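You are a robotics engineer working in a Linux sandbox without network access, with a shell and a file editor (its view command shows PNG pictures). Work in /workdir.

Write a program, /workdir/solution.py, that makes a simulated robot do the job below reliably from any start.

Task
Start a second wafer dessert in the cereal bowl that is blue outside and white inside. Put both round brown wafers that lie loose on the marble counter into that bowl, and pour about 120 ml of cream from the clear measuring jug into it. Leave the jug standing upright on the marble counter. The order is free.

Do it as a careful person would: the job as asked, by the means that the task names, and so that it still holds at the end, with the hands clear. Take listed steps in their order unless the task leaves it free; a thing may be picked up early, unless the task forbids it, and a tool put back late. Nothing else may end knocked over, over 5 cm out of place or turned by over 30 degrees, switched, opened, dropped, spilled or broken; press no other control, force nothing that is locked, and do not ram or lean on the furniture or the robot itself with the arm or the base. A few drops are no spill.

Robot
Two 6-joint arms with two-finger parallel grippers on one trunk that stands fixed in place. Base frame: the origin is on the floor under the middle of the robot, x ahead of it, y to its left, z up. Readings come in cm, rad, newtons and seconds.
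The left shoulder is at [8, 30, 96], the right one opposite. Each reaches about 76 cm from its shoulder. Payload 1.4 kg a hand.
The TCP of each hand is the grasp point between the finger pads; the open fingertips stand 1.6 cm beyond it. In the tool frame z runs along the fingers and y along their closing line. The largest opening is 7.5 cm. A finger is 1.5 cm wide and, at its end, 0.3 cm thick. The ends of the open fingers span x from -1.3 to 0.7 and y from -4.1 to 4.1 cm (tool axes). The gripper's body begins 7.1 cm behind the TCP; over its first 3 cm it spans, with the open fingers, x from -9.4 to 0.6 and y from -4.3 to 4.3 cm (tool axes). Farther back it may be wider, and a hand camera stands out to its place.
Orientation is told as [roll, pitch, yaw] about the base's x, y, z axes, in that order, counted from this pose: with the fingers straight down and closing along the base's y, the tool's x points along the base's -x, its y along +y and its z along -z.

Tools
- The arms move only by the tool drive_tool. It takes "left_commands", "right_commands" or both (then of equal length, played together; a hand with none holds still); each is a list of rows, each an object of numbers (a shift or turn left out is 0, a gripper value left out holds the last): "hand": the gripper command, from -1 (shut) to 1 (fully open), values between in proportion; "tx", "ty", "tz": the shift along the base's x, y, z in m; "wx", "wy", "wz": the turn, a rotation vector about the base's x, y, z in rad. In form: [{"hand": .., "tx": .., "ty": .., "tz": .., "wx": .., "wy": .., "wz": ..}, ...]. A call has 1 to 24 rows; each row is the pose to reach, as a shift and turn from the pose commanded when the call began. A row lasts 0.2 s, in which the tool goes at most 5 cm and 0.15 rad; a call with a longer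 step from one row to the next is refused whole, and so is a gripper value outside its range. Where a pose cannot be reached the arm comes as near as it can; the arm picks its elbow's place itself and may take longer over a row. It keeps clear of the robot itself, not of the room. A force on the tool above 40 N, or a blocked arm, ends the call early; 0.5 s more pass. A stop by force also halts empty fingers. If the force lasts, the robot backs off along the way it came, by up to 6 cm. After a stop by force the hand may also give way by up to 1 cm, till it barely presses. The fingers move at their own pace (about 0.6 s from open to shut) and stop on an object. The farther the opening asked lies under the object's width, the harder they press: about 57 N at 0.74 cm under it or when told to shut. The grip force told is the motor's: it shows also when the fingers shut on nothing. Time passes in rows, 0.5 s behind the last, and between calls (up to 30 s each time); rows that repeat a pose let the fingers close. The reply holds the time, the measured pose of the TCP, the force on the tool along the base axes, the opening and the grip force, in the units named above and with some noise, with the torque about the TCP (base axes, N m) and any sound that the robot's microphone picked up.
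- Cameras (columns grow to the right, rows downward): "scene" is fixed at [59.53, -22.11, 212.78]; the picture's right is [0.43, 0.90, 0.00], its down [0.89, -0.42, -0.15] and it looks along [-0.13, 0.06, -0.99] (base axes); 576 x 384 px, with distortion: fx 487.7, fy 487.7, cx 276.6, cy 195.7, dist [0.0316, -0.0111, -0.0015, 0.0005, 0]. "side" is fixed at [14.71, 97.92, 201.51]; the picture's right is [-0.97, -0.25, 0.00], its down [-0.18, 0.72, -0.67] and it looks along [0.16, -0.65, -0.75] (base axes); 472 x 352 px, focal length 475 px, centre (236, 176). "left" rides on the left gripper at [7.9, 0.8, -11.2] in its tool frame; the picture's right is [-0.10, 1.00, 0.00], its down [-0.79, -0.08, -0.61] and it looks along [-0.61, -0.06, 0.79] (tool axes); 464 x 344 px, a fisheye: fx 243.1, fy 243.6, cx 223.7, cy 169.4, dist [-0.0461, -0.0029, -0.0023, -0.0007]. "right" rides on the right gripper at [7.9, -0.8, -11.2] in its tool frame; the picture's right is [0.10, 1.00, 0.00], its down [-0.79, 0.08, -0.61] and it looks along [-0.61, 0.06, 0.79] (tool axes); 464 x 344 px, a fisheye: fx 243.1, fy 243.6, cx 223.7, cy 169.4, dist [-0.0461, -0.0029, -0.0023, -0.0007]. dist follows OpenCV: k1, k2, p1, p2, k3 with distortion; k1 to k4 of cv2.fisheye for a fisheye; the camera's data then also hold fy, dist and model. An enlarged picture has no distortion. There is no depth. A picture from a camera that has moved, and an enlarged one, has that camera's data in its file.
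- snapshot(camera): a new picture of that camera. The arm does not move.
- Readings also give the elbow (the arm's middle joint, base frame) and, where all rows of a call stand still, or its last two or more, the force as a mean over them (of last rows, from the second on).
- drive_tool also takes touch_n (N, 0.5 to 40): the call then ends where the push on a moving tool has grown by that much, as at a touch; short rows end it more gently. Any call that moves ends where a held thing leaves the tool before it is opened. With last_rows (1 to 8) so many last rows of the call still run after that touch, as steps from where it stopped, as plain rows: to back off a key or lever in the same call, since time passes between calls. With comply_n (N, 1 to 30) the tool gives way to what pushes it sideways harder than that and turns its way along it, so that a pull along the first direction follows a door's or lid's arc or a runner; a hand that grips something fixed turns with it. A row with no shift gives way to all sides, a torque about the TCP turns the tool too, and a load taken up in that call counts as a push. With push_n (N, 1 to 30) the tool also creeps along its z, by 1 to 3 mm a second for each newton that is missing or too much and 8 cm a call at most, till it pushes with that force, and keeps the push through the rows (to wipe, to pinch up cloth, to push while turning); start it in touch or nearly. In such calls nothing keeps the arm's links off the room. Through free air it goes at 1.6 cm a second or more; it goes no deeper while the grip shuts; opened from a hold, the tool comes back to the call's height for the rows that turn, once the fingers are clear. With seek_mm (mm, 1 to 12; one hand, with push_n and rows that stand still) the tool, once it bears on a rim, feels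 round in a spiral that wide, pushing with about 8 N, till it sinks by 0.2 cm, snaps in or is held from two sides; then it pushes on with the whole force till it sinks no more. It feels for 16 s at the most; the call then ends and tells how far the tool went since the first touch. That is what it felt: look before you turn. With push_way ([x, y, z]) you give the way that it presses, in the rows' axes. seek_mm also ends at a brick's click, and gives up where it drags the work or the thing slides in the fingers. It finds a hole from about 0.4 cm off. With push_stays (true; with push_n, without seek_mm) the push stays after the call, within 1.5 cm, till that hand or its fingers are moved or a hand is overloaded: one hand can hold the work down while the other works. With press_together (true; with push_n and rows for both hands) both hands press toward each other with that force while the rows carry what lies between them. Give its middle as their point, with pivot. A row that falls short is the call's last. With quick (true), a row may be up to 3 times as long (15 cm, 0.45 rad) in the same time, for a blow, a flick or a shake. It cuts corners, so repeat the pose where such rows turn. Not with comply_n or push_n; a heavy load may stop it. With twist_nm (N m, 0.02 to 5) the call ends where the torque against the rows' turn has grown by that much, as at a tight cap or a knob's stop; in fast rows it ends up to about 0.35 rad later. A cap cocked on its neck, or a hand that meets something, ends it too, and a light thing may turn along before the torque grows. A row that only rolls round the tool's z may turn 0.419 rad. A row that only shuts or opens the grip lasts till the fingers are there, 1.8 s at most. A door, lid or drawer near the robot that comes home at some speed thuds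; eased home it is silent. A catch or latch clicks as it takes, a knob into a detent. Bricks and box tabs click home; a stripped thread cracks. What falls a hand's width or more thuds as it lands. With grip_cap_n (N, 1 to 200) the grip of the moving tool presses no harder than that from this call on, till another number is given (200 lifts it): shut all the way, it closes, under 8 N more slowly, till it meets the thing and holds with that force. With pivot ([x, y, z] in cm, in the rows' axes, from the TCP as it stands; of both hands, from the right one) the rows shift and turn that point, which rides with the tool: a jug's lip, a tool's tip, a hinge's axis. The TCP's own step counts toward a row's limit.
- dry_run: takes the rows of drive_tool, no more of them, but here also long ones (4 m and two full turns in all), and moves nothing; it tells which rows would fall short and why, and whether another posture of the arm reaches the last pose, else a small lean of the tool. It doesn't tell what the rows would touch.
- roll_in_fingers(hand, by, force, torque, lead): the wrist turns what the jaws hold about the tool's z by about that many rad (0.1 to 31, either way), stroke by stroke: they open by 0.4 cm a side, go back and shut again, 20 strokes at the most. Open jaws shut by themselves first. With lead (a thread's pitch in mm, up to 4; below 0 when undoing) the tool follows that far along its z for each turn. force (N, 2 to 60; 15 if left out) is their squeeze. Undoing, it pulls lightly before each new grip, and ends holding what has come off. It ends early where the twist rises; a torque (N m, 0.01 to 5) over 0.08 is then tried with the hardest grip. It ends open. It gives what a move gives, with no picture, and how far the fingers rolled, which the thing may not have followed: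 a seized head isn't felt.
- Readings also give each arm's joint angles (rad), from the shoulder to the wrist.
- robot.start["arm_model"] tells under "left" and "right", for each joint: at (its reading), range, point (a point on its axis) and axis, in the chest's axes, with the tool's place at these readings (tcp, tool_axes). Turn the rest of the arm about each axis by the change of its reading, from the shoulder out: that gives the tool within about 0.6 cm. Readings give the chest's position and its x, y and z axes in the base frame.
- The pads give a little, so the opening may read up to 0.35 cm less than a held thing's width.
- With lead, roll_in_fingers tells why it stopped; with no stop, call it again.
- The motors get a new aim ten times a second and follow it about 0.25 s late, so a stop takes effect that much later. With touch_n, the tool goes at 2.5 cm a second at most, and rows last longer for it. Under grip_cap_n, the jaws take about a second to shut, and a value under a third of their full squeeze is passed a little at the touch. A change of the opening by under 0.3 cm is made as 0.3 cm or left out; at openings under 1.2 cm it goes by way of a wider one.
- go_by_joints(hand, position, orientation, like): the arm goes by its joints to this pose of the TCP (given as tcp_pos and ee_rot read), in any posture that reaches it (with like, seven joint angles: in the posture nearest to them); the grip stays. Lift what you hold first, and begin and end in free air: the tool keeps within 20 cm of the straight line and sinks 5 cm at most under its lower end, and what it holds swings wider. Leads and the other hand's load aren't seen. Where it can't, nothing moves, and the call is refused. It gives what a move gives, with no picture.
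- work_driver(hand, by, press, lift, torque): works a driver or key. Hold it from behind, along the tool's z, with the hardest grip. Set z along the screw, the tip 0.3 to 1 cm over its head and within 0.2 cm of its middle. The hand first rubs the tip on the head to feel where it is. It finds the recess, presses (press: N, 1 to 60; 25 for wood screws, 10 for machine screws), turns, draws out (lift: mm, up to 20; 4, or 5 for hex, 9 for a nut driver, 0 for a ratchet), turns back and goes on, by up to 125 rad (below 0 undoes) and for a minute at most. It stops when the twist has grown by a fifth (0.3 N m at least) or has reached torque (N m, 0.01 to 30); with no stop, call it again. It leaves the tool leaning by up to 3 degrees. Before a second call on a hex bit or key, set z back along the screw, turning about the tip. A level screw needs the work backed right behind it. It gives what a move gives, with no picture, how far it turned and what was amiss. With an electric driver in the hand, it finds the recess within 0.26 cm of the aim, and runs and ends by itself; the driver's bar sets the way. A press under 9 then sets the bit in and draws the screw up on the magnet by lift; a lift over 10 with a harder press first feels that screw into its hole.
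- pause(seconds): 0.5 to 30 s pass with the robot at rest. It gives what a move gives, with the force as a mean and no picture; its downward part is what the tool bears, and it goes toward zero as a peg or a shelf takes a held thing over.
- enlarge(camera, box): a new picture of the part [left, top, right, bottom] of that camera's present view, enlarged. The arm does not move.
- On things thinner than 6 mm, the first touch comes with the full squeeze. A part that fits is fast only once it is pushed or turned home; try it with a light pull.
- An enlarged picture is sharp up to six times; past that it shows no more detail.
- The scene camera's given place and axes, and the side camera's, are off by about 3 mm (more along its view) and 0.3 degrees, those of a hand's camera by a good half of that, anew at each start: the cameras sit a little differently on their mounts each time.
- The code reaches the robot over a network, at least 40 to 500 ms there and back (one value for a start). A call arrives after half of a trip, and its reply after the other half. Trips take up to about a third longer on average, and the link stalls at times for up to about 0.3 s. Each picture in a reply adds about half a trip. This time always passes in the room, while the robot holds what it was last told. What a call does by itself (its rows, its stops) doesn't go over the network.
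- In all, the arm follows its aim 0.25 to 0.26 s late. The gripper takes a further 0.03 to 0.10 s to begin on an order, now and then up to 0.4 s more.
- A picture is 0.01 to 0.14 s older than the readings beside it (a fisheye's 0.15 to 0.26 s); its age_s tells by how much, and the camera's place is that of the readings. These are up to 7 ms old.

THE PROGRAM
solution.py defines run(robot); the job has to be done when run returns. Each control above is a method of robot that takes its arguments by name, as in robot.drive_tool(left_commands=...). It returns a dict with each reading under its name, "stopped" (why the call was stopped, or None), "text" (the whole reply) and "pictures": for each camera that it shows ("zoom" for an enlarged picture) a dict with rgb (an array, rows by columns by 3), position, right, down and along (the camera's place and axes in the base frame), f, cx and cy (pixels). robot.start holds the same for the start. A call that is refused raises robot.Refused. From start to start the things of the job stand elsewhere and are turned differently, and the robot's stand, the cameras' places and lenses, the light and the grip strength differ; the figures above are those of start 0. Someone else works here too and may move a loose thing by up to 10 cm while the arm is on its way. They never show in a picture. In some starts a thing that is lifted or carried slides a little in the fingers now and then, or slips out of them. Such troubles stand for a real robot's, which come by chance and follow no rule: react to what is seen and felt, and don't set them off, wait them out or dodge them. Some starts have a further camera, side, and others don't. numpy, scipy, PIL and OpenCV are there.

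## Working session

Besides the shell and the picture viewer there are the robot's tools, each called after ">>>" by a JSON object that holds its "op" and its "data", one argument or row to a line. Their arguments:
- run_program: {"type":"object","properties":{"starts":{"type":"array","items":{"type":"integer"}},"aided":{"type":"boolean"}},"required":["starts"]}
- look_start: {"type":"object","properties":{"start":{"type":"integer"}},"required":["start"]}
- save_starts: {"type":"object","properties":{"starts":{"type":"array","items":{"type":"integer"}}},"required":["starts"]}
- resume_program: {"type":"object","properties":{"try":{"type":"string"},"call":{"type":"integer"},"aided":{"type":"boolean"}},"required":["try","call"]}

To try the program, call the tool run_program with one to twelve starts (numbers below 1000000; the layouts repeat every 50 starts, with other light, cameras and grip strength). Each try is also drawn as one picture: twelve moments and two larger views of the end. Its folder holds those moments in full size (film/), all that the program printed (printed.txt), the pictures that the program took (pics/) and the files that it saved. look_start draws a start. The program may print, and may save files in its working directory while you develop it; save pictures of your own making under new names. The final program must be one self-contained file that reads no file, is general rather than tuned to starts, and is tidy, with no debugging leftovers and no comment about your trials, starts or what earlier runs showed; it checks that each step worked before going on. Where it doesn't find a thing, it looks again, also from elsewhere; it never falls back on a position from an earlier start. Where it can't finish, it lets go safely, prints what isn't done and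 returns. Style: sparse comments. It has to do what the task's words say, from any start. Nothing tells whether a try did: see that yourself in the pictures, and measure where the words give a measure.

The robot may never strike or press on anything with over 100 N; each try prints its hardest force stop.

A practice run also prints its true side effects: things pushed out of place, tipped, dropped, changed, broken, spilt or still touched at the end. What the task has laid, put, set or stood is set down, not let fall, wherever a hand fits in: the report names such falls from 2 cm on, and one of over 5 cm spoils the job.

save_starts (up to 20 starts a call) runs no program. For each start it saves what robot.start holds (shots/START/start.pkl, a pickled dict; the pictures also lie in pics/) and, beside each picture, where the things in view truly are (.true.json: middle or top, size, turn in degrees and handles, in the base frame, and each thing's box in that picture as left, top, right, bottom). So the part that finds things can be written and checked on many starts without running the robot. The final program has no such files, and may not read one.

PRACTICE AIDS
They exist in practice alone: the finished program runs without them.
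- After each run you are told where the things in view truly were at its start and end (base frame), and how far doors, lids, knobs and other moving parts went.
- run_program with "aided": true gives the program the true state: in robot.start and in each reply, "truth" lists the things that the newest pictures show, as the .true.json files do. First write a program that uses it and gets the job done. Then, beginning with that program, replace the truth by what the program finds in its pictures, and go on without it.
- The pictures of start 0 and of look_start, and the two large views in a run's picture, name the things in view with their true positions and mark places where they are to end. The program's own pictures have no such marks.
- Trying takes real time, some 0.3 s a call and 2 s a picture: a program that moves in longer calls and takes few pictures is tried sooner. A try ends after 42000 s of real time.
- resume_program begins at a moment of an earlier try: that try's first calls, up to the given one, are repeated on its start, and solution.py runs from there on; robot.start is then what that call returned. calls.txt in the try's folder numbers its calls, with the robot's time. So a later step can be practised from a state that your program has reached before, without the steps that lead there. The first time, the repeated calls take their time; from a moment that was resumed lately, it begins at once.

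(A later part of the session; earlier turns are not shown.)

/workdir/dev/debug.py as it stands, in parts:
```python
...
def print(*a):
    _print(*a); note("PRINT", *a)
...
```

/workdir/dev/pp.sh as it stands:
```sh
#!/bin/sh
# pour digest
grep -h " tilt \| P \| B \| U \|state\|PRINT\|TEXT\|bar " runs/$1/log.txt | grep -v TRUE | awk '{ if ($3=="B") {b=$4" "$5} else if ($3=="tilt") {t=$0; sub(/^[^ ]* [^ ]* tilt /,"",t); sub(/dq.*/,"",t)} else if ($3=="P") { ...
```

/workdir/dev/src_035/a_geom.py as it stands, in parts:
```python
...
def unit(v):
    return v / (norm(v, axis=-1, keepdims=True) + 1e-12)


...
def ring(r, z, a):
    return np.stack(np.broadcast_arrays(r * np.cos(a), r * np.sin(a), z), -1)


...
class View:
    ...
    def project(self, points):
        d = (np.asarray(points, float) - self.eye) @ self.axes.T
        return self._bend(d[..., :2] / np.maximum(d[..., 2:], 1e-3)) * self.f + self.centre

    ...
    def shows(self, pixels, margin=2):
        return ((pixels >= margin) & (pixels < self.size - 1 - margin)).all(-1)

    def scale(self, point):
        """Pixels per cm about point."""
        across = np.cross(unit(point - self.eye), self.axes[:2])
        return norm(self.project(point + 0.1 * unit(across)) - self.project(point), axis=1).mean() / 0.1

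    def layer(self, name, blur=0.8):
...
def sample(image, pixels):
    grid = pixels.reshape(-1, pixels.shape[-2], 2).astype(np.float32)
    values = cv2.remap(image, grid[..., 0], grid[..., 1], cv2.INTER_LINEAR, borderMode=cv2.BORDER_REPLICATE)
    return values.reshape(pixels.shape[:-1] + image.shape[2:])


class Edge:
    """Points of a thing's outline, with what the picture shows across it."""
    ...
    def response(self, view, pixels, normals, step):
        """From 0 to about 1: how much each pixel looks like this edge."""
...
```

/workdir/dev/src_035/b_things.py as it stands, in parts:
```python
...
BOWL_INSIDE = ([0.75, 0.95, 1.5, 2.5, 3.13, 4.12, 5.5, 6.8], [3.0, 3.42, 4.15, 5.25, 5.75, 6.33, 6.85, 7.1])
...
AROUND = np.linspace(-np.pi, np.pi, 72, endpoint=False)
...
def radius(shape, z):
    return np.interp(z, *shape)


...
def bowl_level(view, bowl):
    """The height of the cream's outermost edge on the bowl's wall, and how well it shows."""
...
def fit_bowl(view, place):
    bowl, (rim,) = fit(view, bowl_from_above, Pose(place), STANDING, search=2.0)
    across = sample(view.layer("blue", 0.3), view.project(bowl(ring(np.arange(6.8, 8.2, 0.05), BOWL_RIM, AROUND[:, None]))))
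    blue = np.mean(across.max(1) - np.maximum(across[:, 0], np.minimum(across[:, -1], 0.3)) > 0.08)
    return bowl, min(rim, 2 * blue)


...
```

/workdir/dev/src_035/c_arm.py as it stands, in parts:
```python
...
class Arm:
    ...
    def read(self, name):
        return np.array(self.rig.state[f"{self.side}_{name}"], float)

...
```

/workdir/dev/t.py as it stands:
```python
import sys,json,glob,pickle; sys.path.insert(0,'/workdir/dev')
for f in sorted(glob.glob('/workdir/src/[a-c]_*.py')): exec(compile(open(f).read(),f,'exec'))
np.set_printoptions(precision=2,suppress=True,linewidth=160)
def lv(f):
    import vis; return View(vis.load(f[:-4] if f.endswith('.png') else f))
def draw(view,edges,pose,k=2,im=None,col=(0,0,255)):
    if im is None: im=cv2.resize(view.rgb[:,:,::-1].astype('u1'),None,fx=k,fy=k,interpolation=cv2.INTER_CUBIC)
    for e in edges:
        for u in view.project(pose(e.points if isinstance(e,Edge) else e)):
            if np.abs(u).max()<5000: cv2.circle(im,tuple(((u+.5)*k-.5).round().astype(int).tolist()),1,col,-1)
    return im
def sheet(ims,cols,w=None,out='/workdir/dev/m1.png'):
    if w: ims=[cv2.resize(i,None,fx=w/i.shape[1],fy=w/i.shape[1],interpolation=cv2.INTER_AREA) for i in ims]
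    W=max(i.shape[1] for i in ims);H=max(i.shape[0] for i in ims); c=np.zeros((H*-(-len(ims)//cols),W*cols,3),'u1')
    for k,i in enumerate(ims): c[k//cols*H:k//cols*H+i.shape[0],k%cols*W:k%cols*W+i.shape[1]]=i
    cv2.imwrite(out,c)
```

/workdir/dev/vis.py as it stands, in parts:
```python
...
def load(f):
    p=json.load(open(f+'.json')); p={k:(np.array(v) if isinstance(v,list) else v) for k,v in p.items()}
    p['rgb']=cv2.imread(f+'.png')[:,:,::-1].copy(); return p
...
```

View /workdir/runs/036_start29/film.png

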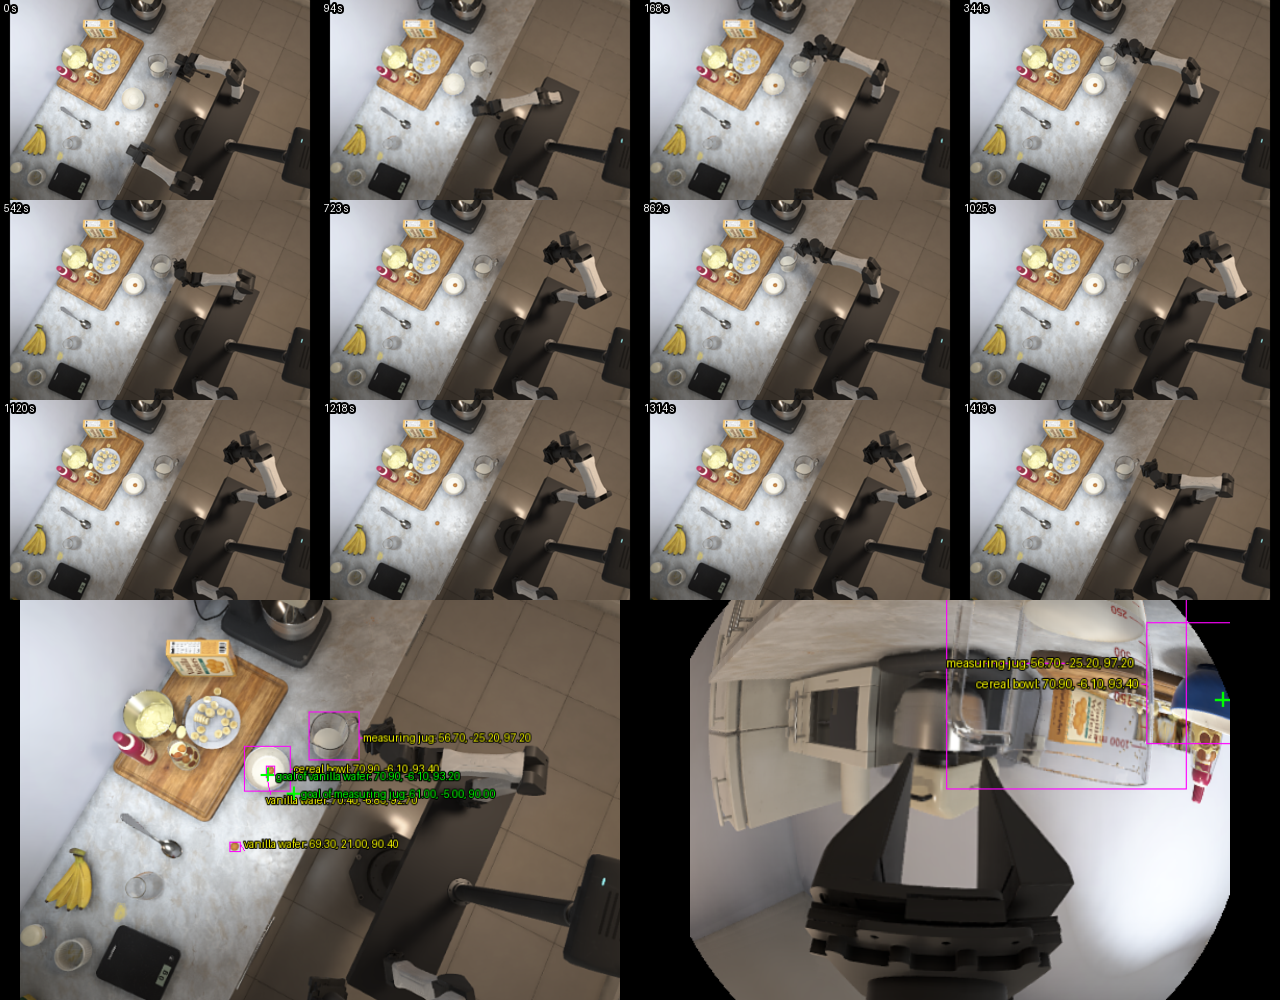

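```bash
cd /workdir; sh dev/pp.sh 036_start29 | head -75; grep " J " runs/036_start29/log.txt | head -34 | cut -c1-120
```

```text
#7 t8 state 0 0.00 [0.00 0.00 0.00]
#31 t56 PRINT A step failed: the bowl isn't where the hand can reach into it.
#35 t61 state 0 0.00 [0.00 0.00 0.00]
#35 t61 PRINT A step failed: no hand can take the wafer to the bowl.
#38 t61 state 0 0.00 [0.00 0.00 0.00]
#67 t118 state 1 0.00 [0.00 0.00 0.00]
#67 t118 PRINT A step failed: no hand can take the wafer to the bowl.
#70 t118 state 1 0.00 [0.00 0.00 0.00]
#70 t118 PRINT A step failed: no hand can take the wafer to the bowl.
#73 t118 state 1 0.00 [0.00 0.00 0.00]
#73 t118 PRINT A step failed: no hand can take the wafer to the bowl.
#76 t118 state 1 0.00 [0.00 0.00 0.00]
#76 t118 PRINT A step failed: no hand can take the wafer to the bowl.
#79 t118 state 1 0.00 [0.00 0.00 0.00]
#79 t118 PRINT A step failed: no hand can take the wafer to the bowl.
#82 t118 state 1 0.00 [0.00 0.00 0.00]
#102 t177 state 1 0.00 [0.00 0.00 0.00]
#104 t184 U 301.12 0.22 POURED 0.00
#111 t194 bar 0.98 49.6 offset [-0.96 1.03 0.19] sag [-0.61 1.04 0. ]
t232 P B 0.00 J T F [0. 0. 0.] -> 0.00 = 0.00 rate 0.00 (0.90 0.33) 6.45 51.19 lip [ 0.15 -2.66 14.02] dz 0.95 sag [-0.51 0.98 0. ] lead 3.44 
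t235 P B 0.00 J T F [-0.02 0. 0. ] -> 0.00 = 0.00 rate 0.00 (0.90 0.32) 3.70 54.35 lip [-0.15 -2.66 12.5 ] dz -0.10 sag [-0.42 0.9 0. ] lead 3.54 
t238 P B 0.00 J T F [7.75 0. 0. ] -> 0.00 = 0.00 rate 0.00 (0.90 0.33) 1.93 55.91 lip [-0.26 -2.7 12.04] dz -0.40 sag [-0.62 0.83 0. ] lead 3.49 
t240 P B 0.00 J T F [8.13 0. 0. ] -> 0.00 = 0.00 rate 0.00 (0.90 0.33) 1.22 56.59 lip [-0.37 -2.69 11.8 ] dz -0.56 sag [-0.93 1.05 0. ] lead 3.56 
t243 P B 0.00 J T F [7.14 0. 0. ] -> 0.00 = 0.00 rate 0.00 (0.90 0.33) 0.90 57.73 lip [-0.32 -2.75 11.29] dz -0.85 sag [-1.02 1.31 0. ] lead 3.78 
t245 P B 0.00 J T F [3.88 0. 0. ] -> 0.00 = 0.00 rate 0.00 (0.90 0.34) 0.90 58.25 lip [-0.37 -2.68 11.21] dz -0.94 sag [-1.12 1.64 0. ] lead 3.75 
t248 P B 0.00 J T F [9.24 0. 0. ] -> 0.00 = 0.00 rate 0.00 (0.90 0.36) 0.90 59.28 lip [-0.29 -2.82 11.05] dz -0.88 sag [-1.16 1.83 0. ] lead 3.67 
t250 P B 0.00 J T F [21.18 0. 0. ] -> 0.00 = 0.00 rate 0.00 (0.98 0.40) 0.90 59.68 lip [-0.42 -2.66 10.47] dz -1.53 sag [-1.44 1.98 0. ] lead 4.17 
t252 P B 21.16 J T F [29.2 0. 0. ] -> 21.16 = 14.65 rate 2.66 (1.20 0.40) 0.90 60.33 lip [-0.18 -2.65 10.72] dz -1.20 sag [-1.39 2.19 0. ] lead 3.72 
t255 P B 36.86 J T F [43.58 34.41 21.83] -> 36.86 = 34.85 rate 5.39 (1.50 0.44) 0.90 61.17 lip [-0.17 -2.73 10.69] dz -1.06 sag [-1.51 2.35 0. ] lead 3.53 
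t257 P B 50.12 J T F [48.6 40.34 47.78] -> 50.12 = 51.82 rate 6.65 (1.72 0.49) 0.73 61.40 lip [-0.18 -2.52 10.63] dz -1.26 sag [-1.51 2.35 0. ] lead 3.51 
t260 P B 62.09 J T F [55.94 58.86 66.46] -> 62.09 = 62.31 rate 5.60 (1.90 0.54) 0.62 62.18 lip [-0.03 -2.73 10.8 ] dz -0.88 sag [-1.51 2.35 0. ] lead 3.19 
t262 P B 75.12 J T F [66.52 79.35 74.64] -> 75.12 = 74.83 rate 5.61 (2.08 0.47) 0.68 62.84 lip [ 0.05 -2.67 10.9 ] dz -0.72 sag [-1.51 2.35 0. ] lead 2.93 
t264 P B 86.01 J T F [71.05 92.25 87.17] -> 86.01 = 86.44 rate 5.49 (2.22 0.55) 0.52 63.42 lip [-0.03 -2.6 10.69] dz -0.90 sag [-1.51 2.35 0. ] lead 2.89 
t266 P B 113.39 J T F [73.71 97.72 98.51] -> 113.39 = 108.87 rate 7.49 (2.54 0.54) 0.37 64.18 lip [-0.01 -2.63 10.43] dz -1.05 sag [-1.51 2.35 0. ] lead 2.90 
#191 t303 U 204.53 0.18 POURED 96.59
#195 t308 state 1 96.59 [108.87 96.59 87.62]
#197 t315 U 201.80 0.19 POURED 99.32
#205 t326 bar 0.98 50.1 offset [-0.96 0.95 0.21] sag [-0.23 1.27 0. ]
t360 P B 118.85 J T F [99.32 99.32 99.32] -> 118.85 = 99.32 rate 0.00 (2.60 0.55) 7.03 55.58 lip [ 0.22 -2.57 13.16] dz 0.67 sag [-2.02 2.49 0. ] lead 2.63 
t363 P B 118.85 J T F [112.78 109.08 99.32] -> 118.85 = 99.32 rate 0.00 (2.60 0.55) 3.42 59.44 lip [-0.2 -2.93 12.2 ] dz 0.19 sag [-1.68 2.31 0. ] lead 2.43 
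t366 P B 118.85 J T F [112.12 113.97 99.32] -> 118.85 = 99.32 rate 0.00 (2.60 0.55) 1.55 61.23 lip [-0.25 -2.9 11.73] dz -0.08 sag [-1.72 1.84 0. ] lead 2.39 
t368 P B 118.85 J T F [116.64 116.41 99.32] -> 118.85 = 118.85 rate 0.00 (2.60 0.56) 0.87 62.13 lip [-0.27 -2.82 11.2 ] dz -0.48 sag [-1.68 2.03 0. ] lead 2.67 
t371 P B 118.85 J T F [116.58 117.63 118.85] -> 118.85 = 118.85 rate 0.00 (2.60 0.56) 0.59 62.70 lip [-0.25 -2.78 10.98] dz -0.63 sag [-1.77 2.25 0. ] lead 2.81 
t373 P B 118.85 J T F [120.03 118.24 118.85] -> 118.85 = 118.85 rate 0.00 (2.60 0.56) 0.59 62.88 lip [-0.19 -2.8 11.16] dz -0.51 sag [-1.77 2.25 0. ] lead 2.63 
t375 P B 118.85 J T F [122.76 118.54 118.85] -> 118.85 = 118.85 rate 0.00 (2.60 0.56) 0.60 63.55 lip [-0.28 -2.74 10.64] dz -0.89 sag [-1.77 2.25 0. ] lead 2.90 
t377 P B 120.69 J T F [106.8 118.7 118.85] -> 120.69 = 120.14 rate 0.25 (2.62 0.57) 0.60 64.10 lip [-0.19 -2.73 10.81] dz -0.65 sag [-1.77 2.25 0. ] lead 2.63 
#264 t415 U 202.56 0.20 POURED 98.56
#268 t420 state 1 98.56 [120.14 98.56 90.88]
#271 t428 U 197.95 0.19 POURED 103.16
#281 t441 bar 0.94 50.0 offset [-0.92 1.02 0.14] sag [-0.49 0.78 0. ]
t474 P B 122.54 J T F [103.16 103.16 103.16] -> 122.54 = 103.16 rate 0.00 (2.64 0.56) 7.20 55.91 lip [ 0.28 -2.64 12.84] dz 0.43 sag [-2.97 1.89 0. ] lead 2.78 
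t478 P B 122.54 J T F [112.01 112.85 103.16] -> 122.54 = 103.16 rate 0.00 (2.64 0.56) 3.42 59.48 lip [-0.09 -2.89 12.4 ] dz 0.37 sag [-2.63 2.15 0. ] lead 2.41 
t481 P B 122.54 J T F [117.99 117.7 103.16] -> 122.54 = 103.16 rate 0.00 (2.64 0.56) 1.76 61.59 lip [-0.34 -2.8 11.5 ] dz -0.21 sag [-2.59 2.35 0. ] lead 2.73 
t483 P B 122.54 J T F [123.13 120.12 103.16] -> 122.54 = 122.54 rate 0.00 (2.64 0.57) 1.06 61.81 lip [-0.29 -2.77 11.34] dz -0.43 sag [-2.3 2.35 0. ] lead 2.89 
#327 t519 U 200.56 0.19 POURED 100.56
#331 t524 state 1 100.56 [122.54 100.56 90.88]
#333 t530 U 198.41 0.20 POURED 102.71
#340 t541 bar 0.94 49.6 offset [-0.94 0.98 0.16] sag [-0.08 1.28 0. ]
t575 P B 122.54 J T F [102.71 102.71 102.71] -> 122.54 = 102.71 rate 0.00 (2.64 0.56) 7.00 56.05 lip [ 0.05 -2.67 12.96] dz 0.55 sag [-3.86 3.07 0. ] lead 2.46 
t577 P B 122.54 J T F [115.08 112.62 102.71] -> 122.54 = 102.71 rate 0.00 (2.64 0.56) 3.63 59.39 lip [-0.37 -2.88 11.61] dz -0.41 sag [-3.62 3.21 0. ] lead 2.86 
t581 P B 122.54 J T F [121.28 117.58 102.71] -> 122.54 = 102.71 rate 0.00 (2.64 0.56) 2.06 61.01 lip [-0.12 -2.59 12.1 ] dz 0.27 sag [-3.3 3.37 0. ] lead 2.60 
t583 P B 122.54 J T F [118.66 120.06 102.71] -> 122.54 = 122.54 rate 0.00 (2.64 0.56) 0.93 62.26 lip [-0.02 -2.76 11.73] dz 0.07 sag [-2.9 3.31 0. ] lead 2.68 
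#386 t617 U 200.76 0.19 POURED 100.36
#390 t621 state 1 100.36 [122.54 100.36 90.88]
#392 t628 U 198.50 0.20 POURED 102.62
#400 t639 bar 0.98 50.2 offset [-0.97 1.02 0.19] sag [-0.18 1.26 0. ]
t673 P B 122.54 J T F [102.62 102.62 102.62] -> 122.54 = 102.62 rate 0.00 (2.64 0.56) 6.24 56.56 lip [ 0.29 -2.7 13.11] dz 0.73 sag [-1.73 1.21 0. ] lead 2.52 
t676 P B 122.54 J T F [113.76 112.58 102.62] -> 122.54 = 102.62 rate 0.00 (2.64 0.56) 3.39 59.80 lip [-0.27 -2.76 11.68] dz -0.26 sag [-1.61 1.48 0. ] lead 2.78 
t679 P B 122.54 J T F [110.99 117.56 102.62] -> 122.54 = 102.62 rate 0.00 (2.64 0.56) 1.94 60.92 lip [-0.2 -2.57 11.7 ] dz -0.17 sag [-1.45 1.66 0. ] lead 2.67 
t681 P B 122.54 J T F [116.04 120.05 102.62] -> 122.54 = 122.54 rate 0.00 (2.64 0.55) 1.00 61.96 lip [-0.11 -2.71 11.37] dz -0.37 sag [-0.95 1.61 0. ] lead 2.73 
#446 t718 U 201.76 0.21 POURED 99.36
#450 t722 state 1 99.36 [122.54 99.36 90.88]
#453 t730 U 198.36 0.20 POURED 102.76
#462 t743 bar 0.94 49.5 offset [-0.92 0.9 0.15] sag [-0.23 1.16 0. ]
t777 P B 122.54 J T F [102.76 102.76 102.76] -> 122.54 = 102.76 rate 0.00 (2.64 0.56) 6.94 56.27 lip [-0.01 -2.73 13.17] dz 0.82 sag [-0.5 0.97 0. ] lead 2.50 
#131 t228 J 48.53 45.15 0.07 293.31 0.14 slope 0.00
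#133 t232 J 50.57 50.85 1.88 284.48 0.16 slope 0.00
#134 t232 P B 0.00 J T F [0. 0. 0.] -> 0.00 = 0.00 rate 0.00
#136 t235 J 54.12 54.36 -0.76 284.53 0.15 slope 0.00
#137 t235 P B 0.00 J T F [-0.02  0.    0.  ] -> 0.00 = 0.00 rate 0.00
#139 t238 J 55.83 55.08 -1.11 275.67 0.14 slope 0.00
#140 t238 P B 0.00 J T F [7.75 0.   0.  ] -> 0.00 = 0.00 rate 0.00
#142 t240 J 56.79 55.93 -0.87 270.84 0.15 slope 0.00
#143 t240 P B 0.00 J T F [8.13 0.   0.  ] -> 0.00 = 0.00 rate 0.00
#145 t243 J 57.85 56.79 -1.15 267.56 0.18 slope 0.00
#146 t243 P B 0.00 J T F [7.14 0.   0.  ] -> 0.00 = 0.00 rate 0.00
#148 t245 J 58.12 57.46 -1.02 268.85 0.15 slope 0.00
#149 t245 P B 0.00 J T F [3.88 0.   0.  ] -> 0.00 = 0.00 rate 0.00
#151 t248 J 59.12 58.63 -2.00 262.75 0.17 slope 0.00
#152 t248 P B 0.00 J T F [9.24 0.   0.  ] -> 0.00 = 0.00 rate 0.00
#154 t250 J 59.84 59.16 -1.72 249.19 0.14 slope 0.00
#155 t250 P B 0.00 J T F [21.18  0.    0.  ] -> 0.00 = 0.00 rate 0.00
#157 t252 J 60.17 59.62 -1.59 240.08 0.15 slope 0.00
#158 t252 P B 21.16 J T F [29.2  0.   0. ] -> 21.16 = 14.65 rate 2.66
#160 t255 J 61.30 60.35 -0.91 219.17 0.15 slope 0.00
#161 t255 P B 36.86 J T F [43.58 34.41 21.83] -> 36.86 = 34.85 rate 5.39
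#163 t257 J 61.53 60.37 -1.51 209.64 0.12 slope -0.28
#164 t257 P B 50.12 J T F [48.6  40.34 47.78] -> 50.12 = 51.82 rate 6.65
#166 t260 J 62.18 61.29 -1.54 202.17 0.13 slope -0.55
#167 t260 P B 62.09 J T F [55.94 58.86 66.46] -> 62.09 = 62.31 rate 5.60
#169 t262 J 63.10 62.35 -1.56 193.63 0.13 slope -0.65
#170 t262 P B 75.12 J T F [66.52 79.35 74.64] -> 75.12 = 74.83 rate 5.61
#172 t264 J 63.86 62.50 -1.55 193.38 0.11 slope -0.69
#173 t264 P B 86.01 J T F [71.05 92.25 87.17] -> 86.01 = 86.44 rate 5.49
#175 t266 J 64.30 65.01 0.98 198.85 0.11 slope -0.89
#176 t266 P B 113.39 J T F [73.71 97.72 98.51] -> 113.39 = 108.87 rate 7.49
#224 t356 J 53.52 48.88 -1.89 199.09 0.12 slope 0.00
#226 t360 J 55.90 56.54 2.15 190.25 0.13 slope 0.00
#227 t360 P B 118.85 J T F [99.32 99.32 99.32] -> 118.85 = 99.32 rate 0.00
```

```bash
cd /workdir; sh dev/pp.sh 036_start9 | tail -26; sh dev/pp.sh 036_start14 | tail -22
```

```text
#79 t138 state 2 0.00 [0.00 0.00 0.00]
#100 t181 state 2 0.00 [0.00 0.00 0.00]
#102 t189 U 312.12 0.25 POURED 0.00
#111 t202 bar 0.98 56.0 offset [-0.16 0.7 0.07] sag [1.52 6.13 0. ]
t240 P B 0.00 J T F [0. 0. 0.] -> 0.00 = 0.00 rate 0.00 (0.86 0.30) 4.86 52.31 lip [ 0.79 -2.58 13.99] dz 1.07 sag [0.12 2.43 0. ] lead 2.28 
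t243 P B 0.00 J T F [-0.85 0. 0. ] -> 0.00 = 0.00 rate 0.00 (0.86 0.25) 2.74 54.00 lip [ 0.28 -2.55 12.59] dz -0.17 sag [-0.11 2.76 0. ] lead 2.44 
t246 P B 0.00 J T F [0.14 0. 0. ] -> 0.00 = 0.00 rate 0.00 (0.86 0.24) 1.87 55.97 lip [ 0.21 -2.71 12.1 ] dz -0.25 sag [-0.14 2.94 0. ] lead 2.41 
t248 P B 0.00 J T F [2.93 0. 0. ] -> 0.00 = 0.00 rate 0.00 (0.86 0.24) 0.90 56.81 lip [ 0.31 -2.68 11.9 ] dz -0.39 sag [-0.15 3.07 0. ] lead 2.40 
t251 P B 0.00 J T F [4.93 0. 0. ] -> 0.00 = 0.00 rate 0.00 (0.86 0.23) 0.90 57.08 lip [ 0.2 -2.6 11.92] dz -0.41 sag [-0.22 3.28 0. ] lead 2.28 
t253 P B 0.00 J T F [2.41 0. 0. ] -> 0.00 = 0.00 rate 0.00 (0.86 0.23) 0.90 57.91 lip [ 0.27 -2.69 11.85] dz -0.29 sag [-0.28 3.45 0. ] lead 2.17 
t256 P B 0.00 J T F [5.17 0. 0. ] -> 0.00 = 0.00 rate 0.00 (0.86 0.19) 0.90 58.61 lip [ 0.16 -2.66 11.55] dz -0.54 sag [-0.28 3.55 0. ] lead 2.25 
t258 P B 0.00 J T F [7.88 8.79 0. ] -> 7.88 = 5.51 rate 0.95 (0.94 0.29) 0.90 59.64 lip [ 0.18 -2.75 11.27] dz -0.68 sag [-0.31 3.58 0. ] lead 2.32 
t261 P B 24.07 J T F [31.65 12.13 7.88] -> 24.07 = 20.00 rate 3.20 (1.26 0.27) 0.90 60.97 lip [ 0.11 -2.83 10.91] dz -0.91 sag [-0.76 3.6 0. ] lead 2.35 
t263 P B 33.49 J T F [39.34 31.45 27.68] -> 33.49 = 33.72 rate 4.72 (1.44 0.30) 0.90 60.94 lip [ 0.26 -2.58 11.15] dz -0.71 sag [-1.03 3.88 0. ] lead 2.06 
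t265 P B 51.40 J T F [35.05 74.54 45.06] -> 51.40 = 50.10 rate 5.76 (1.74 0.44) 0.79 61.72 lip [ 0.24 -2.66 10.83] dz -0.89 sag [-1.03 3.88 0. ] lead 2.22 
t268 P B 69.20 J T F [65.08 73.14 65.65] -> 69.20 = 68.13 rate 6.17 (2.00 0.37) 0.70 63.56 lip [ 0.31 -2.7 10.5 ] dz -1.04 sag [-1.03 3.88 0. ] lead 2.10 
t270 P B 76.63 J T F [77.97 73.7 82.31] -> 76.63 = 79.46 rate 5.93 (2.10 0.32) 0.56 63.77 lip [ 0.32 -2.68 10.62] dz -0.93 sag [-1.03 3.88 0. ] lead 1.92 
t273 P B 82.83 J T F [83.63 74.97 92.5 ] -> 82.83 = 84.96 rate 4.30 (2.18 0.31) 0.43 63.51 lip [ 0.3 -2.57 10.73] dz -0.88 sag [-1.03 3.88 0. ] lead 1.91 
t275 P B 81.26 J T F [91.3 85.38 95.28] -> 81.26 = 83.87 rate 1.84 (2.16 0.32) 0.49 63.68 lip [ 0.41 -2.6 10.91] dz -0.67 sag [-1.03 3.88 0. ] lead 1.67 
t278 P B 94.21 J T F [ 80.01 100.53 88.64] -> 94.21 = 91.69 rate 2.15 (2.32 0.36) 0.72 64.54 lip [ 0.53 -2.68 10.87] dz -0.57 sag [-1.03 3.88 0. ] lead 1.49 
t280 P B 95.89 J T F [ 98.56 109.05 96.43] -> 95.89 = 96.26 rate 2.17 (2.34 0.29) 0.59 65.40 lip [ 0.46 -2.74 10.67] dz -0.66 sag [-1.03 3.88 0. ] lead 1.48 
t282 P B 102.75 J T F [ 98.18 111.84 101.69] -> 102.75 = 103.56 rate 2.77 (2.42 0.27) 0.53 65.81 lip [ 0.43 -2.71 10.6 ] dz -0.71 sag [-1.03 3.88 0. ] lead 1.47 
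t284 P B 115.20 J T F [106.89 117.88 109.65] -> 115.20 = 112.39 rate 3.01 (2.56 0.28) 0.38 66.38 lip [ 0.4 -2.78 10.5 ] dz -0.72 sag [-1.03 3.88 0. ] lead 1.46 
t287 P B 120.69 J T F [120.88 117.51 119. ] -> 120.69 = 121.41 rate 3.79 (2.62 0.32) 0.34 66.54 lip [ 0.26 -2.7 10.3 ] dz -0.97 sag [-1.03 3.88 0. ] lead 1.58 
#207 t319 U 180.28 0.28 POURED 131.84
#211 t324 state 2 131.84 [121.41 131.84 135.81]
#94 t170 U 408.41 0.30 POURED 0.00
#104 t184 bar 0.97 50.1 offset [-0.7 -0.26 1.21] sag [-1.73 -0.22 0. ]
t223 P B 0.00 J T F [0. 0. 0.] -> 0.00 = 0.00 rate 0.00 (0.88 0.29) 6.82 45.91 lip [-2.24 -1.56 14.83] dz 0.98 sag [-2.54 0.14 0. ] lead 3.68 
t227 P B 0.00 J T F [0.85 0. 0. ] -> 0.00 = 0.00 rate 0.00 (0.88 0.27) 3.85 49.89 lip [-2.27 -1.31 12.52] dz -0.63 sag [-2.78 0.44 0. ] lead 4.30 
t230 P B 0.00 J T F [-2.19 0. 0. ] -> 0.00 = 0.00 rate 0.00 (0.88 0.28) 1.88 51.21 lip [-2.31 -1.33 12.73] dz -0.32 sag [-2.86 0.5 0. ] lead 3.86 
t232 P B 0.00 J T F [0.56 0. 0. ] -> 0.00 = 0.00 rate 0.00 (0.88 0.26) 1.11 52.23 lip [-2.36 -1.4 12.17] dz -0.71 sag [-2.81 0.51 0. ] lead 4.12 
t234 P B 0.00 J T F [11.76 0. 0. ] -> 0.00 = 0.00 rate 0.00 (0.88 0.26) 0.90 52.63 lip [-2.3 -1.31 12.28] dz -0.60 sag [-2.89 0.46 0. ] lead 3.90 
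t237 P B 0.00 J T F [5.16 0. 0. ] -> 0.00 = 0.00 rate 0.00 (0.88 0.27) 0.90 53.81 lip [-2.32 -1.41 11.86] dz -0.76 sag [-2.83 0.73 0. ] lead 3.91 
t239 P B 0.00 J T F [11.18 0. 0. ] -> 0.00 = 0.00 rate 0.00 (0.88 0.32) 0.90 54.50 lip [-2.37 -1.37 11.45] dz -1.13 sag [-2.98 0.88 0. ] lead 4.23 
t242 P B 0.00 J T F [20.42 0. 0. ] -> 0.00 = 0.00 rate 0.00 (1.00 0.31) 0.90 55.33 lip [-2.38 -1.29 11.41] dz -1.05 sag [-2.86 0.89 0. ] lead 4.09 
t244 P B 24.07 J T F [33.44 5.61 0. ] -> 24.07 = 17.02 rate 3.00 (1.26 0.33) 0.90 56.08 lip [-2.42 -1.4 11.38] dz -1.06 sag [-2.89 0.82 0. ] lead 3.87 
t247 P B 41.51 J T F [45.38 37.34 24.21] -> 41.51 = 38.66 rate 6.10 (1.58 0.31) 0.90 56.70 lip [-2.48 -1.34 11.31] dz -1.00 sag [-2.81 1.04 0. ] lead 3.78 
t249 P B 59.34 J T F [48.43 58.13 52.08] -> 59.34 = 59.92 rate 8.26 (1.86 0.35) 0.67 57.46 lip [-2.32 -1.39 11.15] dz -1.06 sag [-2.81 1.04 0. ] lead 3.74 
t251 P B 70.66 J T F [72.77 46.26 78.91] -> 70.66 = 72.47 rate 6.88 (2.02 0.34) 0.49 57.47 lip [-1.97 -1.34 11.25] dz -1.06 sag [-2.81 1.04 0. ] lead 3.48 
t253 P B 75.12 J T F [71.41 81.81 87.61] -> 75.12 = 78.43 rate 5.01 (2.08 0.30) 0.44 57.59 lip [-2.02 -1.49 11.35] dz -0.84 sag [-2.81 1.04 0. ] lead 3.29 
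t256 P B 87.62 J T F [88.87 84.13 89.94] -> 87.62 = 86.64 rate 3.96 (2.24 0.43) 0.52 58.13 lip [-1.97 -1.41 11.37] dz -0.84 sag [-2.81 1.04 0. ] lead 3.16 
t258 P B 92.54 J T F [ 89.45 104.74 95.74] -> 92.54 = 93.28 rate 3.45 (2.30 0.39) 0.50 58.95 lip [-2.24 -1.64 11.32] dz -0.70 sag [-2.81 1.04 0. ] lead 3.18 
t260 P B 95.89 J T F [101.31 97.15 100.86] -> 95.89 = 97.81 rate 2.97 (2.34 0.36) 0.46 59.14 lip [-2.2 -1.53 11.24] dz -0.85 sag [-2.81 1.04 0. ] lead 3.19 
t262 P B 109.80 J T F [100.98 109.26 104.64] -> 109.80 = 106.99 rate 3.10 (2.50 0.33) 0.44 59.59 lip [-2.25 -1.53 11.22] dz -0.74 sag [-2.81 1.04 0. ] lead 3.13 
t265 P B 117.02 J T F [118.87 120.6 114.42] -> 117.02 = 117.12 rate 3.80 (2.58 0.33) 0.33 60.24 lip [-2.39 -1.46 11.14] dz -0.71 sag [-2.81 1.04 0. ] lead 3.04 
#193 t299 U 282.23 0.32 POURED 126.18
#198 t307 state 2 126.18 [117.12 126.18 126.28]
```

```bash
cd /workdir; ls runs/036_start29/pics | sed -n 1,400p | grep png | tr '\n' ' ' | cut -c1-1500; echo; grep " B [0-9]" runs/036_start29/log.txt | grep -v " P " | sed -n 10,26p | cut -c1-80; cat dev/sheet.py; cat dev/vis.py | head -30
```

```text
000_left.png 000_right.png 000_scene.png 000_side.png 006_scene.png 007_zoom.png 008_zoom.png 011_zoom.png 014_zoom.png 021_zoom.png 026_zoom.png 030_zoom.png 032_scene.png 033_zoom.png 041_scene.png 042_zoom.png 043_zoom.png 044_scene.png 045_zoom.png 046_zoom.png 049_zoom.png 053_zoom.png 060_zoom.png 065_zoom.png 069_zoom.png 080_scene.png 081_zoom.png 082_zoom.png 083_scene.png 084_zoom.png 085_zoom.png 086_scene.png 087_zoom.png 088_zoom.png 089_scene.png 090_zoom.png 091_zoom.png 092_scene.png 093_zoom.png 094_zoom.png 095_scene.png 096_zoom.png 097_zoom.png 100_zoom.png 103_zoom.png 119_scene.png 120_zoom.png 121_zoom.png 123_zoom.png 126_zoom.png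 130_zoom.png 132_zoom.png 133_scene.png 134_zoom.png 139_zoom.png 145_zoom.png 146_scene.png 147_zoom.png 153_zoom.png 155_zoom.png 156_zoom.png 158_zoom.png 159_zoom.png 161_zoom.png 162_zoom.png 164_zoom.png 166_zoom.png 168_zoom.png 169_zoom.png 171_zoom.png 172_zoom.png 174_zoom.png 175_zoom.png 177_zoom.png 178_zoom.png 180_zoom.png 181_zoom.png 184_zoom.png 185_zoom.png 187_zoom.png 188_zoom.png 190_zoom.png 191_zoom.png 193_zoom.png 194_zoom.png 196_zoom.png 197_zoom.png 199_zoom.png 200_zoom.png 206_zoom.png 212_zoom.png 218_zoom.png 220_scene.png 221_zoom.png 222_zoom.png 224_zoom.png 226_zoom.png 231_zoom.png 234_zoom.png 235_scene.png 236_zoom.png 240_zoom.png 245_zoom.png 246_scene.png 247_zoom.png 252_zoom.png 254_zoom.png 255_zoom.png 258_zoom.png 259_zoom.png 261_zoom.png 262_zoom.png 264_zoom.png 265_zoom.png 

#161 t255 B 1.50 0.44 0.90 [71.61 -7.3  90.  ]
#164 t257 B 1.72 0.49 0.90 [71.61 -7.3  90.  ]
#167 t260 B 1.90 0.54 0.93 [71.61 -7.3  90.  ]
#170 t262 B 2.08 0.47 0.92 [71.61 -7.3  90.  ]
#173 t264 B 2.22 0.55 0.93 [71.61 -7.3  90.  ]
#176 t266 B 2.54 0.54 0.92 [71.61 -7.3  90.  ]
#227 t360 B 2.60 0.55 0.97 [71.61 -7.3  90.  ]
#230 t363 B 2.60 0.55 1.00 [71.61 -7.3  90.  ]
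#233 t366 B 2.60 0.55 0.97 [71.61 -7.3  90.  ]
#236 t368 B 2.60 0.56 0.97 [71.61 -7.3  90.  ]
#239 t371 B 2.60 0.56 1.00 [71.61 -7.3  90.  ]
#242 t373 B 2.60 0.56 0.94 [71.61 -7.3  90.  ]
#245 t375 B 2.60 0.56 0.94 [71.61 -7.3  90.  ]
#248 t377 B 2.62 0.57 0.94 [71.61 -7.3  90.  ]
#303 t474 B 2.64 0.56 0.97 [71.61 -7.3  90.  ]
#306 t478 B 2.64 0.56 1.00 [71.61 -7.3  90.  ]
#309 t481 B 2.64 0.56 0.97 [71.61 -7.3  90.  ]
import sys,cv2,glob,numpy as np
# usage: sheet.py cols cellw files...
cols=int(sys.argv[1]); cw=int(sys.argv[2]); fs=sys.argv[3:]
ims=[]
for f in fs:
    i=cv2.imread(f); k=cw/i.shape[1]
    i=cv2.resize(i,None,fx=k,fy=k,interpolation=cv2.INTER_CUBIC if k>1 else cv2.INTER_AREA)
    cv2.putText(i,f.split('/')[-1][:-4],(3,14),0,0.5,(0,0,255),1); ims.append(i)
ch=max(i.shape[0] for i in ims); rows=-(-len(ims)//cols)
c=np.zeros((ch*rows,cw*cols,3),np.uint8)
for k,i in enumerate(ims): c[k//cols*ch:k//cols*ch+i.shape[0],k%cols*cw:k%cols*cw+min(cw,i.shape[1])]=i[:,:cw]
cv2.imwrite('/workdir/dev/m1.png',c)
import json, numpy as np, cv2
def load(f):
    p=json.load(open(f+'.json')); p={k:(np.array(v) if isinstance(v,list) else v) for k,v in p.items()}
    p['rgb']=cv2.imread(f+'.png')[:,:,::-1].copy(); return p
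def project(p,X):
    d=(np.asarray(X,float)-p['position'])@np.array([p['right'],p['down'],p['along']]).T
    if p.get('model')=='fisheye':
        r=np.hypot(d[...,0],d[...,1])+1e-9; t=np.arctan2(r,d[...,2]); k=p['dist']
        s=t*(1+k[0]*t**2+k[1]*t**4+k[2]*t**6+k[3]*t**8)/r
        x,y=d[...,0]*s,d[...,1]*s
    else:
        x,y=d[...,0]/d[...,2],d[...,1]/d[...,2]
        if 'dist' in p:
            k=p['dist']; r2=x*x+y*y; g=1+k[0]*r2+k[1]*r2**2+k[4]*r2**3
            x,y=x*g+2*k[2]*x*y+k[3]*(r2+2*x*x),y*g+k[2]*(r2+2*y*y)+2*k[3]*x*y
    return np.stack([p['cx']+p['f']*x,p['cy']+p.get('fy',p['f'])*y],-1)
def plane(p,o,a,b,ra,rb,ppc=40,grid=True):
    A,B=np.meshgrid(np.arange(*ra,1/ppc),np.arange(*rb,1/ppc)[::-1])
    uv=project(p,np.array(o)+A[...,None]*np.array(a)+B[...,None]*np.array(b)).astype('f4')
    im=cv2.remap(p['rgb'],uv[...,0],uv[...,1],cv2.INTER_CUBIC)[:,:,::-1].copy()
    if grid:
        for i in range(int(np.ceil(ra[0])),int(ra[1])+1):
            for j in range(int(np.ceil(rb[0])),int(rb[1])+1):
                cv2.circle(im,(int((i-ra[0])*ppc),int((rb[1]-j)*ppc)),2 if i%5==0 and j%5==0 else 1,(0,0,255) if i%5==0 and j%5==0 else (0,160,0),-1)
    return im
```

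```bash
cd /workdir; cat > dev/b1.py <<'E'
exec(open('/workdir/dev/t.py').read())
import os
def scene_zooms(run):
    out=[]
    for f in sorted(glob.glob(f'/workdir/runs/{run}/pics/*_zoom.json')):
        p=json.load(open(f))
        if p['position'][2]>180 and abs(p['position'][1])<60: out.append(f[:-5])
    return out
def bowl_at(run):
    import re
    return [np.array([float(a),float(b),90]) for a,b in re.findall(r' B [\d.]+ [\d.]+ [\d.]+ \[\s*([-\d.]+)\s+([-\d.]+)',open(f'/workdir/runs/{run}/log.txt').read())][0]
def stretch(v):
    g=v.rgb; c=np.median(g[g.shape[0]//3:2*g.shape[0]//3,g.shape[1]//3:2*g.shape[1]//3].reshape(-1,3),0)
    return np.clip((g/c-0.6)/0.5*255,0,255)[:,:,::-1].astype('u1').copy()
if __name__=='__main__':
    fs=[f'/workdir/runs/036_start29/pics/{n}_zoom' for n in (191,194,197,200,221,258)]
    ims=[stretch(lv(f)) for f in fs]
    z=scene_zooms('036_start9'); ims+=[stretch(lv(f)) for f in z[-7:] if 1][:6]
    print(z[-7:], ims[0].shape)
    sheet(ims,4,330)
E
python3 dev/b1.py
```

```text
['/workdir/runs/036_start9/pics/208_zoom', '/workdir/runs/036_start9/pics/211_zoom', '/workdir/runs/036_start9/pics/214_zoom', '/workdir/runs/036_start9/pics/217_zoom', '/workdir/runs/036_start9/pics/220_zoom', '/workdir/runs/036_start9/pics/241_zoom', '/workdir/runs/036_start9/pics/242_zoom'] (384, 576, 3)
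```

View /workdir/dev/m1.png

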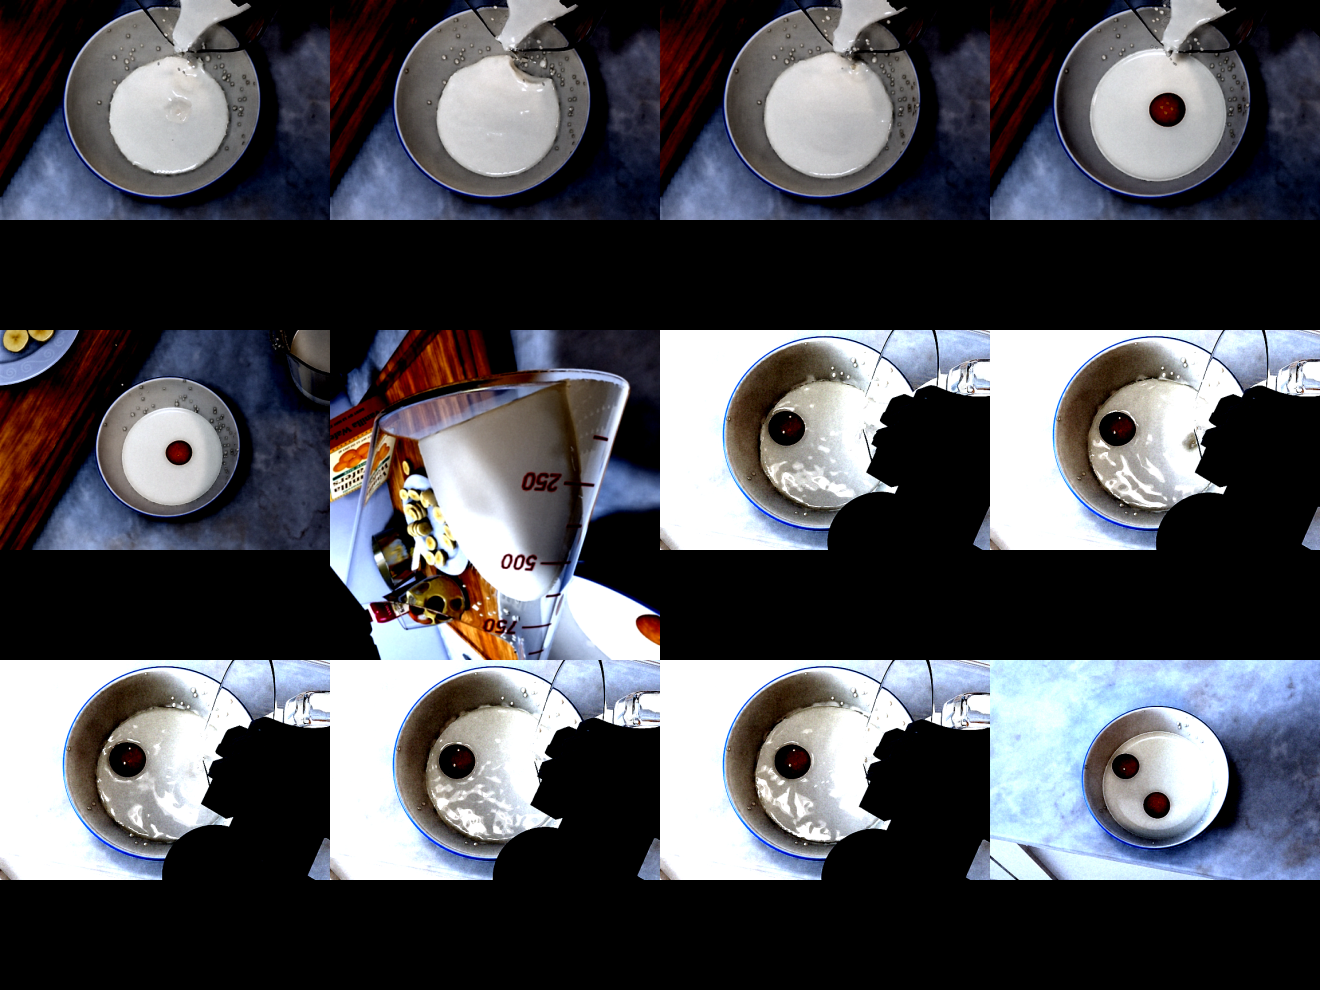

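```bash
cd /workdir; grep -lc " B [0-9]" runs/*/log.txt | tr '\n' ' '; cat > dev/b2.py <<'E'
exec(open('/workdir/dev/b1.py').read().split("if __name__")[0])
def feats(view,bowl,level):
    a=np.linspace(0,2*np.pi,120,endpoint=False)[:,None]
    d=np.arange(-0.5,0.51,0.02)
    z=level+d
    px=view.project(bowl(ring(radius(BOWL_INSIDE,z),z,a)))
    out=view.project(bowl(ring(radius(BOWL_INSIDE,z)+0.05,z,a)))
    r=Edge(None,None,None,"light","fall",0.05).response(view,px,unit(out-px),1.2)
    r=ndimage.gaussian_filter1d(r,1.0,axis=1)*(np.abs(d)<0.36)
    at,s=d[r.argmax(1)],r.max(1)
    step=np.abs(at-0.5*(np.roll(at,3)+np.roll(at,-3)))
    good=s>0.5*np.percentile(s,80)
    L=sample(view.layer("light",0.6),px)
    idx=r.argmax(1)[:,None]+np.arange(-6,8)
    prof=np.take_along_axis(L,np.clip(idx,0,len(d)-1),1)
    valley=prof[:,-2:].mean(1)-prof[:,6:11].min(1)
    return np.median(step[good]),np.percentile(step[good],30),np.mean(step[good]<0.015),np.median(valley[good]),good.mean()
import sys
for run in sys.argv[1:]:
    place=bowl_at(run); print('==',run)
    for f in scene_zooms(run):
        v=lv(f)
        if not v.shows(v.project(place+ring(7,6.8,AROUND))).all(): continue
        bowl,share=fit_bowl(v,place)
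        if share<0.3: continue
        level,sure=bowl_level(v,bowl)
        if level<1.3: continue
        print(f[-8:-5],'%.0f'%v.scale(place),'%.2f %.2f'%(level,sure),np.array(feats(v,bowl,level)).round(3).tolist())
E
timeout 550 python3 dev/b2.py 036_start9 036_start14 036_start16 034_start7 026_start7
```

```text
runs/017_start1/log.txt runs/017_start16/log.txt runs/017_start4/log.txt runs/017_start7/log.txt runs/026_start4/log.txt runs/026_start7/log.txt runs/034_start7/log.txt runs/036_start14/log.txt runs/036_start16/log.txt runs/036_start29/log.txt runs/036_start9/log.txt == 036_start9
188 22 1.44 0.30 [0.095, 0.053, 0.036, -0.003, 0.933]
192 22 1.74 0.44 [0.13, 0.06, 0.096, 0.005, 0.958]
195 22 2.00 0.37 [0.11, 0.02, 0.263, 0.017, 0.95]
198 22 2.10 0.32 [0.12, 0.07, 0.081, -0.014, 0.925]
201 22 2.18 0.31 [0.09, 0.034, 0.147, 0.004, 0.908]
204 22 2.16 0.32 [0.11, 0.046, 0.106, -0.01, 0.942]
208 22 2.32 0.36 [0.09, 0.04, 0.053, -0.007, 0.942]
211 22 2.34 0.29 [0.1, 0.05, 0.139, -0.005, 0.958]
214 22 2.42 0.27 [0.07, 0.04, 0.153, -0.019, 0.925]
217 22 2.56 0.28 [0.11, 0.056, 0.106, -0.012, 0.942]
220 22 2.62 0.32 [0.075, 0.03, 0.091, -0.014, 0.917]
241 16 3.14 0.36 [0.02, 0.01, 0.444, -0.007, 0.9]
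== 036_start14
182 22 1.58 0.31 [0.09, 0.03, 0.139, 0.004, 0.9]
185 22 1.86 0.35 [0.08, 0.04, 0.109, -0.007, 0.917]
188 22 2.02 0.34 [0.08, 0.04, 0.198, -0.001, 0.925]
191 22 2.08 0.30 [0.06, 0.02, 0.265, 0.002, 0.942]
194 22 2.24 0.43 [0.04, 0.02, 0.216, -0.003, 0.925]
198 22 2.30 0.39 [0.05, 0.02, 0.216, -0.006, 0.925]
201 22 2.34 0.36 [0.06, 0.03, 0.195, -0.013, 0.942]
204 22 2.50 0.33 [0.05, 0.02, 0.18, -0.009, 0.925]
207 22 2.58 0.33 [0.07, 0.03, 0.186, -0.011, 0.942]
228 16 3.04 0.42 [0.02, 0.01, 0.467, -0.01, 1.0]
== 036_start16
174 22 1.46 0.43 [0.03, 0.01, 0.314, 0.013, 0.983]
178 22 1.70 0.46 [0.04, 0.02, 0.217, -0.003, 1.0]
181 22 1.92 0.42 [0.03, 0.02, 0.263, -0.003, 0.983]
184 22 2.08 0.51 [0.02, 0.01, 0.429, 0.003, 0.992]
187 22 2.16 0.49 [0.03, 0.02, 0.246, -0.008, 0.983]
190 22 2.26 0.52 [0.02, 0.01, 0.328, -0.002, 0.992]
193 22 2.30 0.48 [0.02, 0.01, 0.371, -0.004, 0.967]
197 22 2.38 0.47 [0.04, 0.02, 0.265, -0.009, 0.975]
200 22 2.48 0.52 [0.03, 0.01, 0.322, -0.008, 0.958]
203 22 2.56 0.51 [0.02, 0.02, 0.288, -0.013, 0.983]
223 16 2.92 0.53 [0.01, 0.01, 0.75, -0.008, 1.0]
== 034_start7
205 22 1.36 0.22 [0.02, 0.01, 0.337, 0.015, 0.742]
208 22 1.62 0.24 [0.02, 0.01, 0.318, 0.008, 0.733]
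211 22 1.76 0.24 [0.04, 0.02, 0.28, 0.024, 0.775]
214 22 1.90 0.24 [0.02, 0.01, 0.404, 0.001, 0.742]
218 22 2.04 0.27 [0.03, 0.01, 0.311, 0.009, 0.75]
221 22 2.16 0.28 [0.02, 0.01, 0.436, 0.002, 0.783]
224 22 2.24 0.27 [0.03, 0.016, 0.301, 0.004, 0.775]
227 22 2.28 0.29 [0.03, 0.02, 0.289, 0.016, 0.75]
230 22 2.36 0.28 [0.04, 0.02, 0.278, 0.004, 0.808]
233 22 2.42 0.25 [0.035, 0.02, 0.287, -0.002, 0.783]
236 22 2.48 0.27 [0.02, 0.01, 0.337, -0.005, 0.792]
239 22 2.54 0.29 [0.02, 0.01, 0.422, 0.008, 0.692]
243 22 2.62 0.28 [0.04, 0.02, 0.205, -0.005, 0.733]
264 17 3.02 0.57 [0.01, 0.0, 0.733, -0.012, 1.0]
== 026_start7
418 22 1.42 0.15 [0.04, 0.02, 0.188, 0.01, 0.667]
421 22 1.60 0.24 [0.02, 0.01, 0.392, 0.006, 0.658]
424 22 1.78 0.23 [0.03, 0.02, 0.22, 0.014, 0.683]
427 22 1.94 0.20 [0.05, 0.02, 0.227, 0.001, 0.733]
430 22 2.08 0.20 [0.03, 0.01, 0.333, 0.009, 0.725]
433 22 2.22 0.22 [0.03, 0.018, 0.299, 0.003, 0.725]
436 22 2.26 0.22 [0.035, 0.02, 0.293, 0.001, 0.683]
439 22 2.34 0.22 [0.03, 0.01, 0.329, 0.006, 0.683]
442 22 2.40 0.22 [0.08, 0.03, 0.133, 0.001, 0.692]
445 22 2.46 0.23 [0.04, 0.02, 0.259, 0.002, 0.675]
448 22 2.50 0.28 [0.03, 0.02, 0.278, 0.004, 0.658]
451 22 2.90 0.26 [0.01, 0.0, 0.658, -0.005, 0.608]
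454 22 2.98 0.26 [0.01, 0.0, 0.635, -0.005, 0.617]
457 22 3.08 0.31 [0.015, 0.01, 0.5, -0.008, 0.683]
460 22 3.16 0.28 [0.01, 0.0, 0.582, -0.01, 0.658]
481 17 3.20 0.58 [0.01, 0.01, 0.608, -0.015, 1.0]
```

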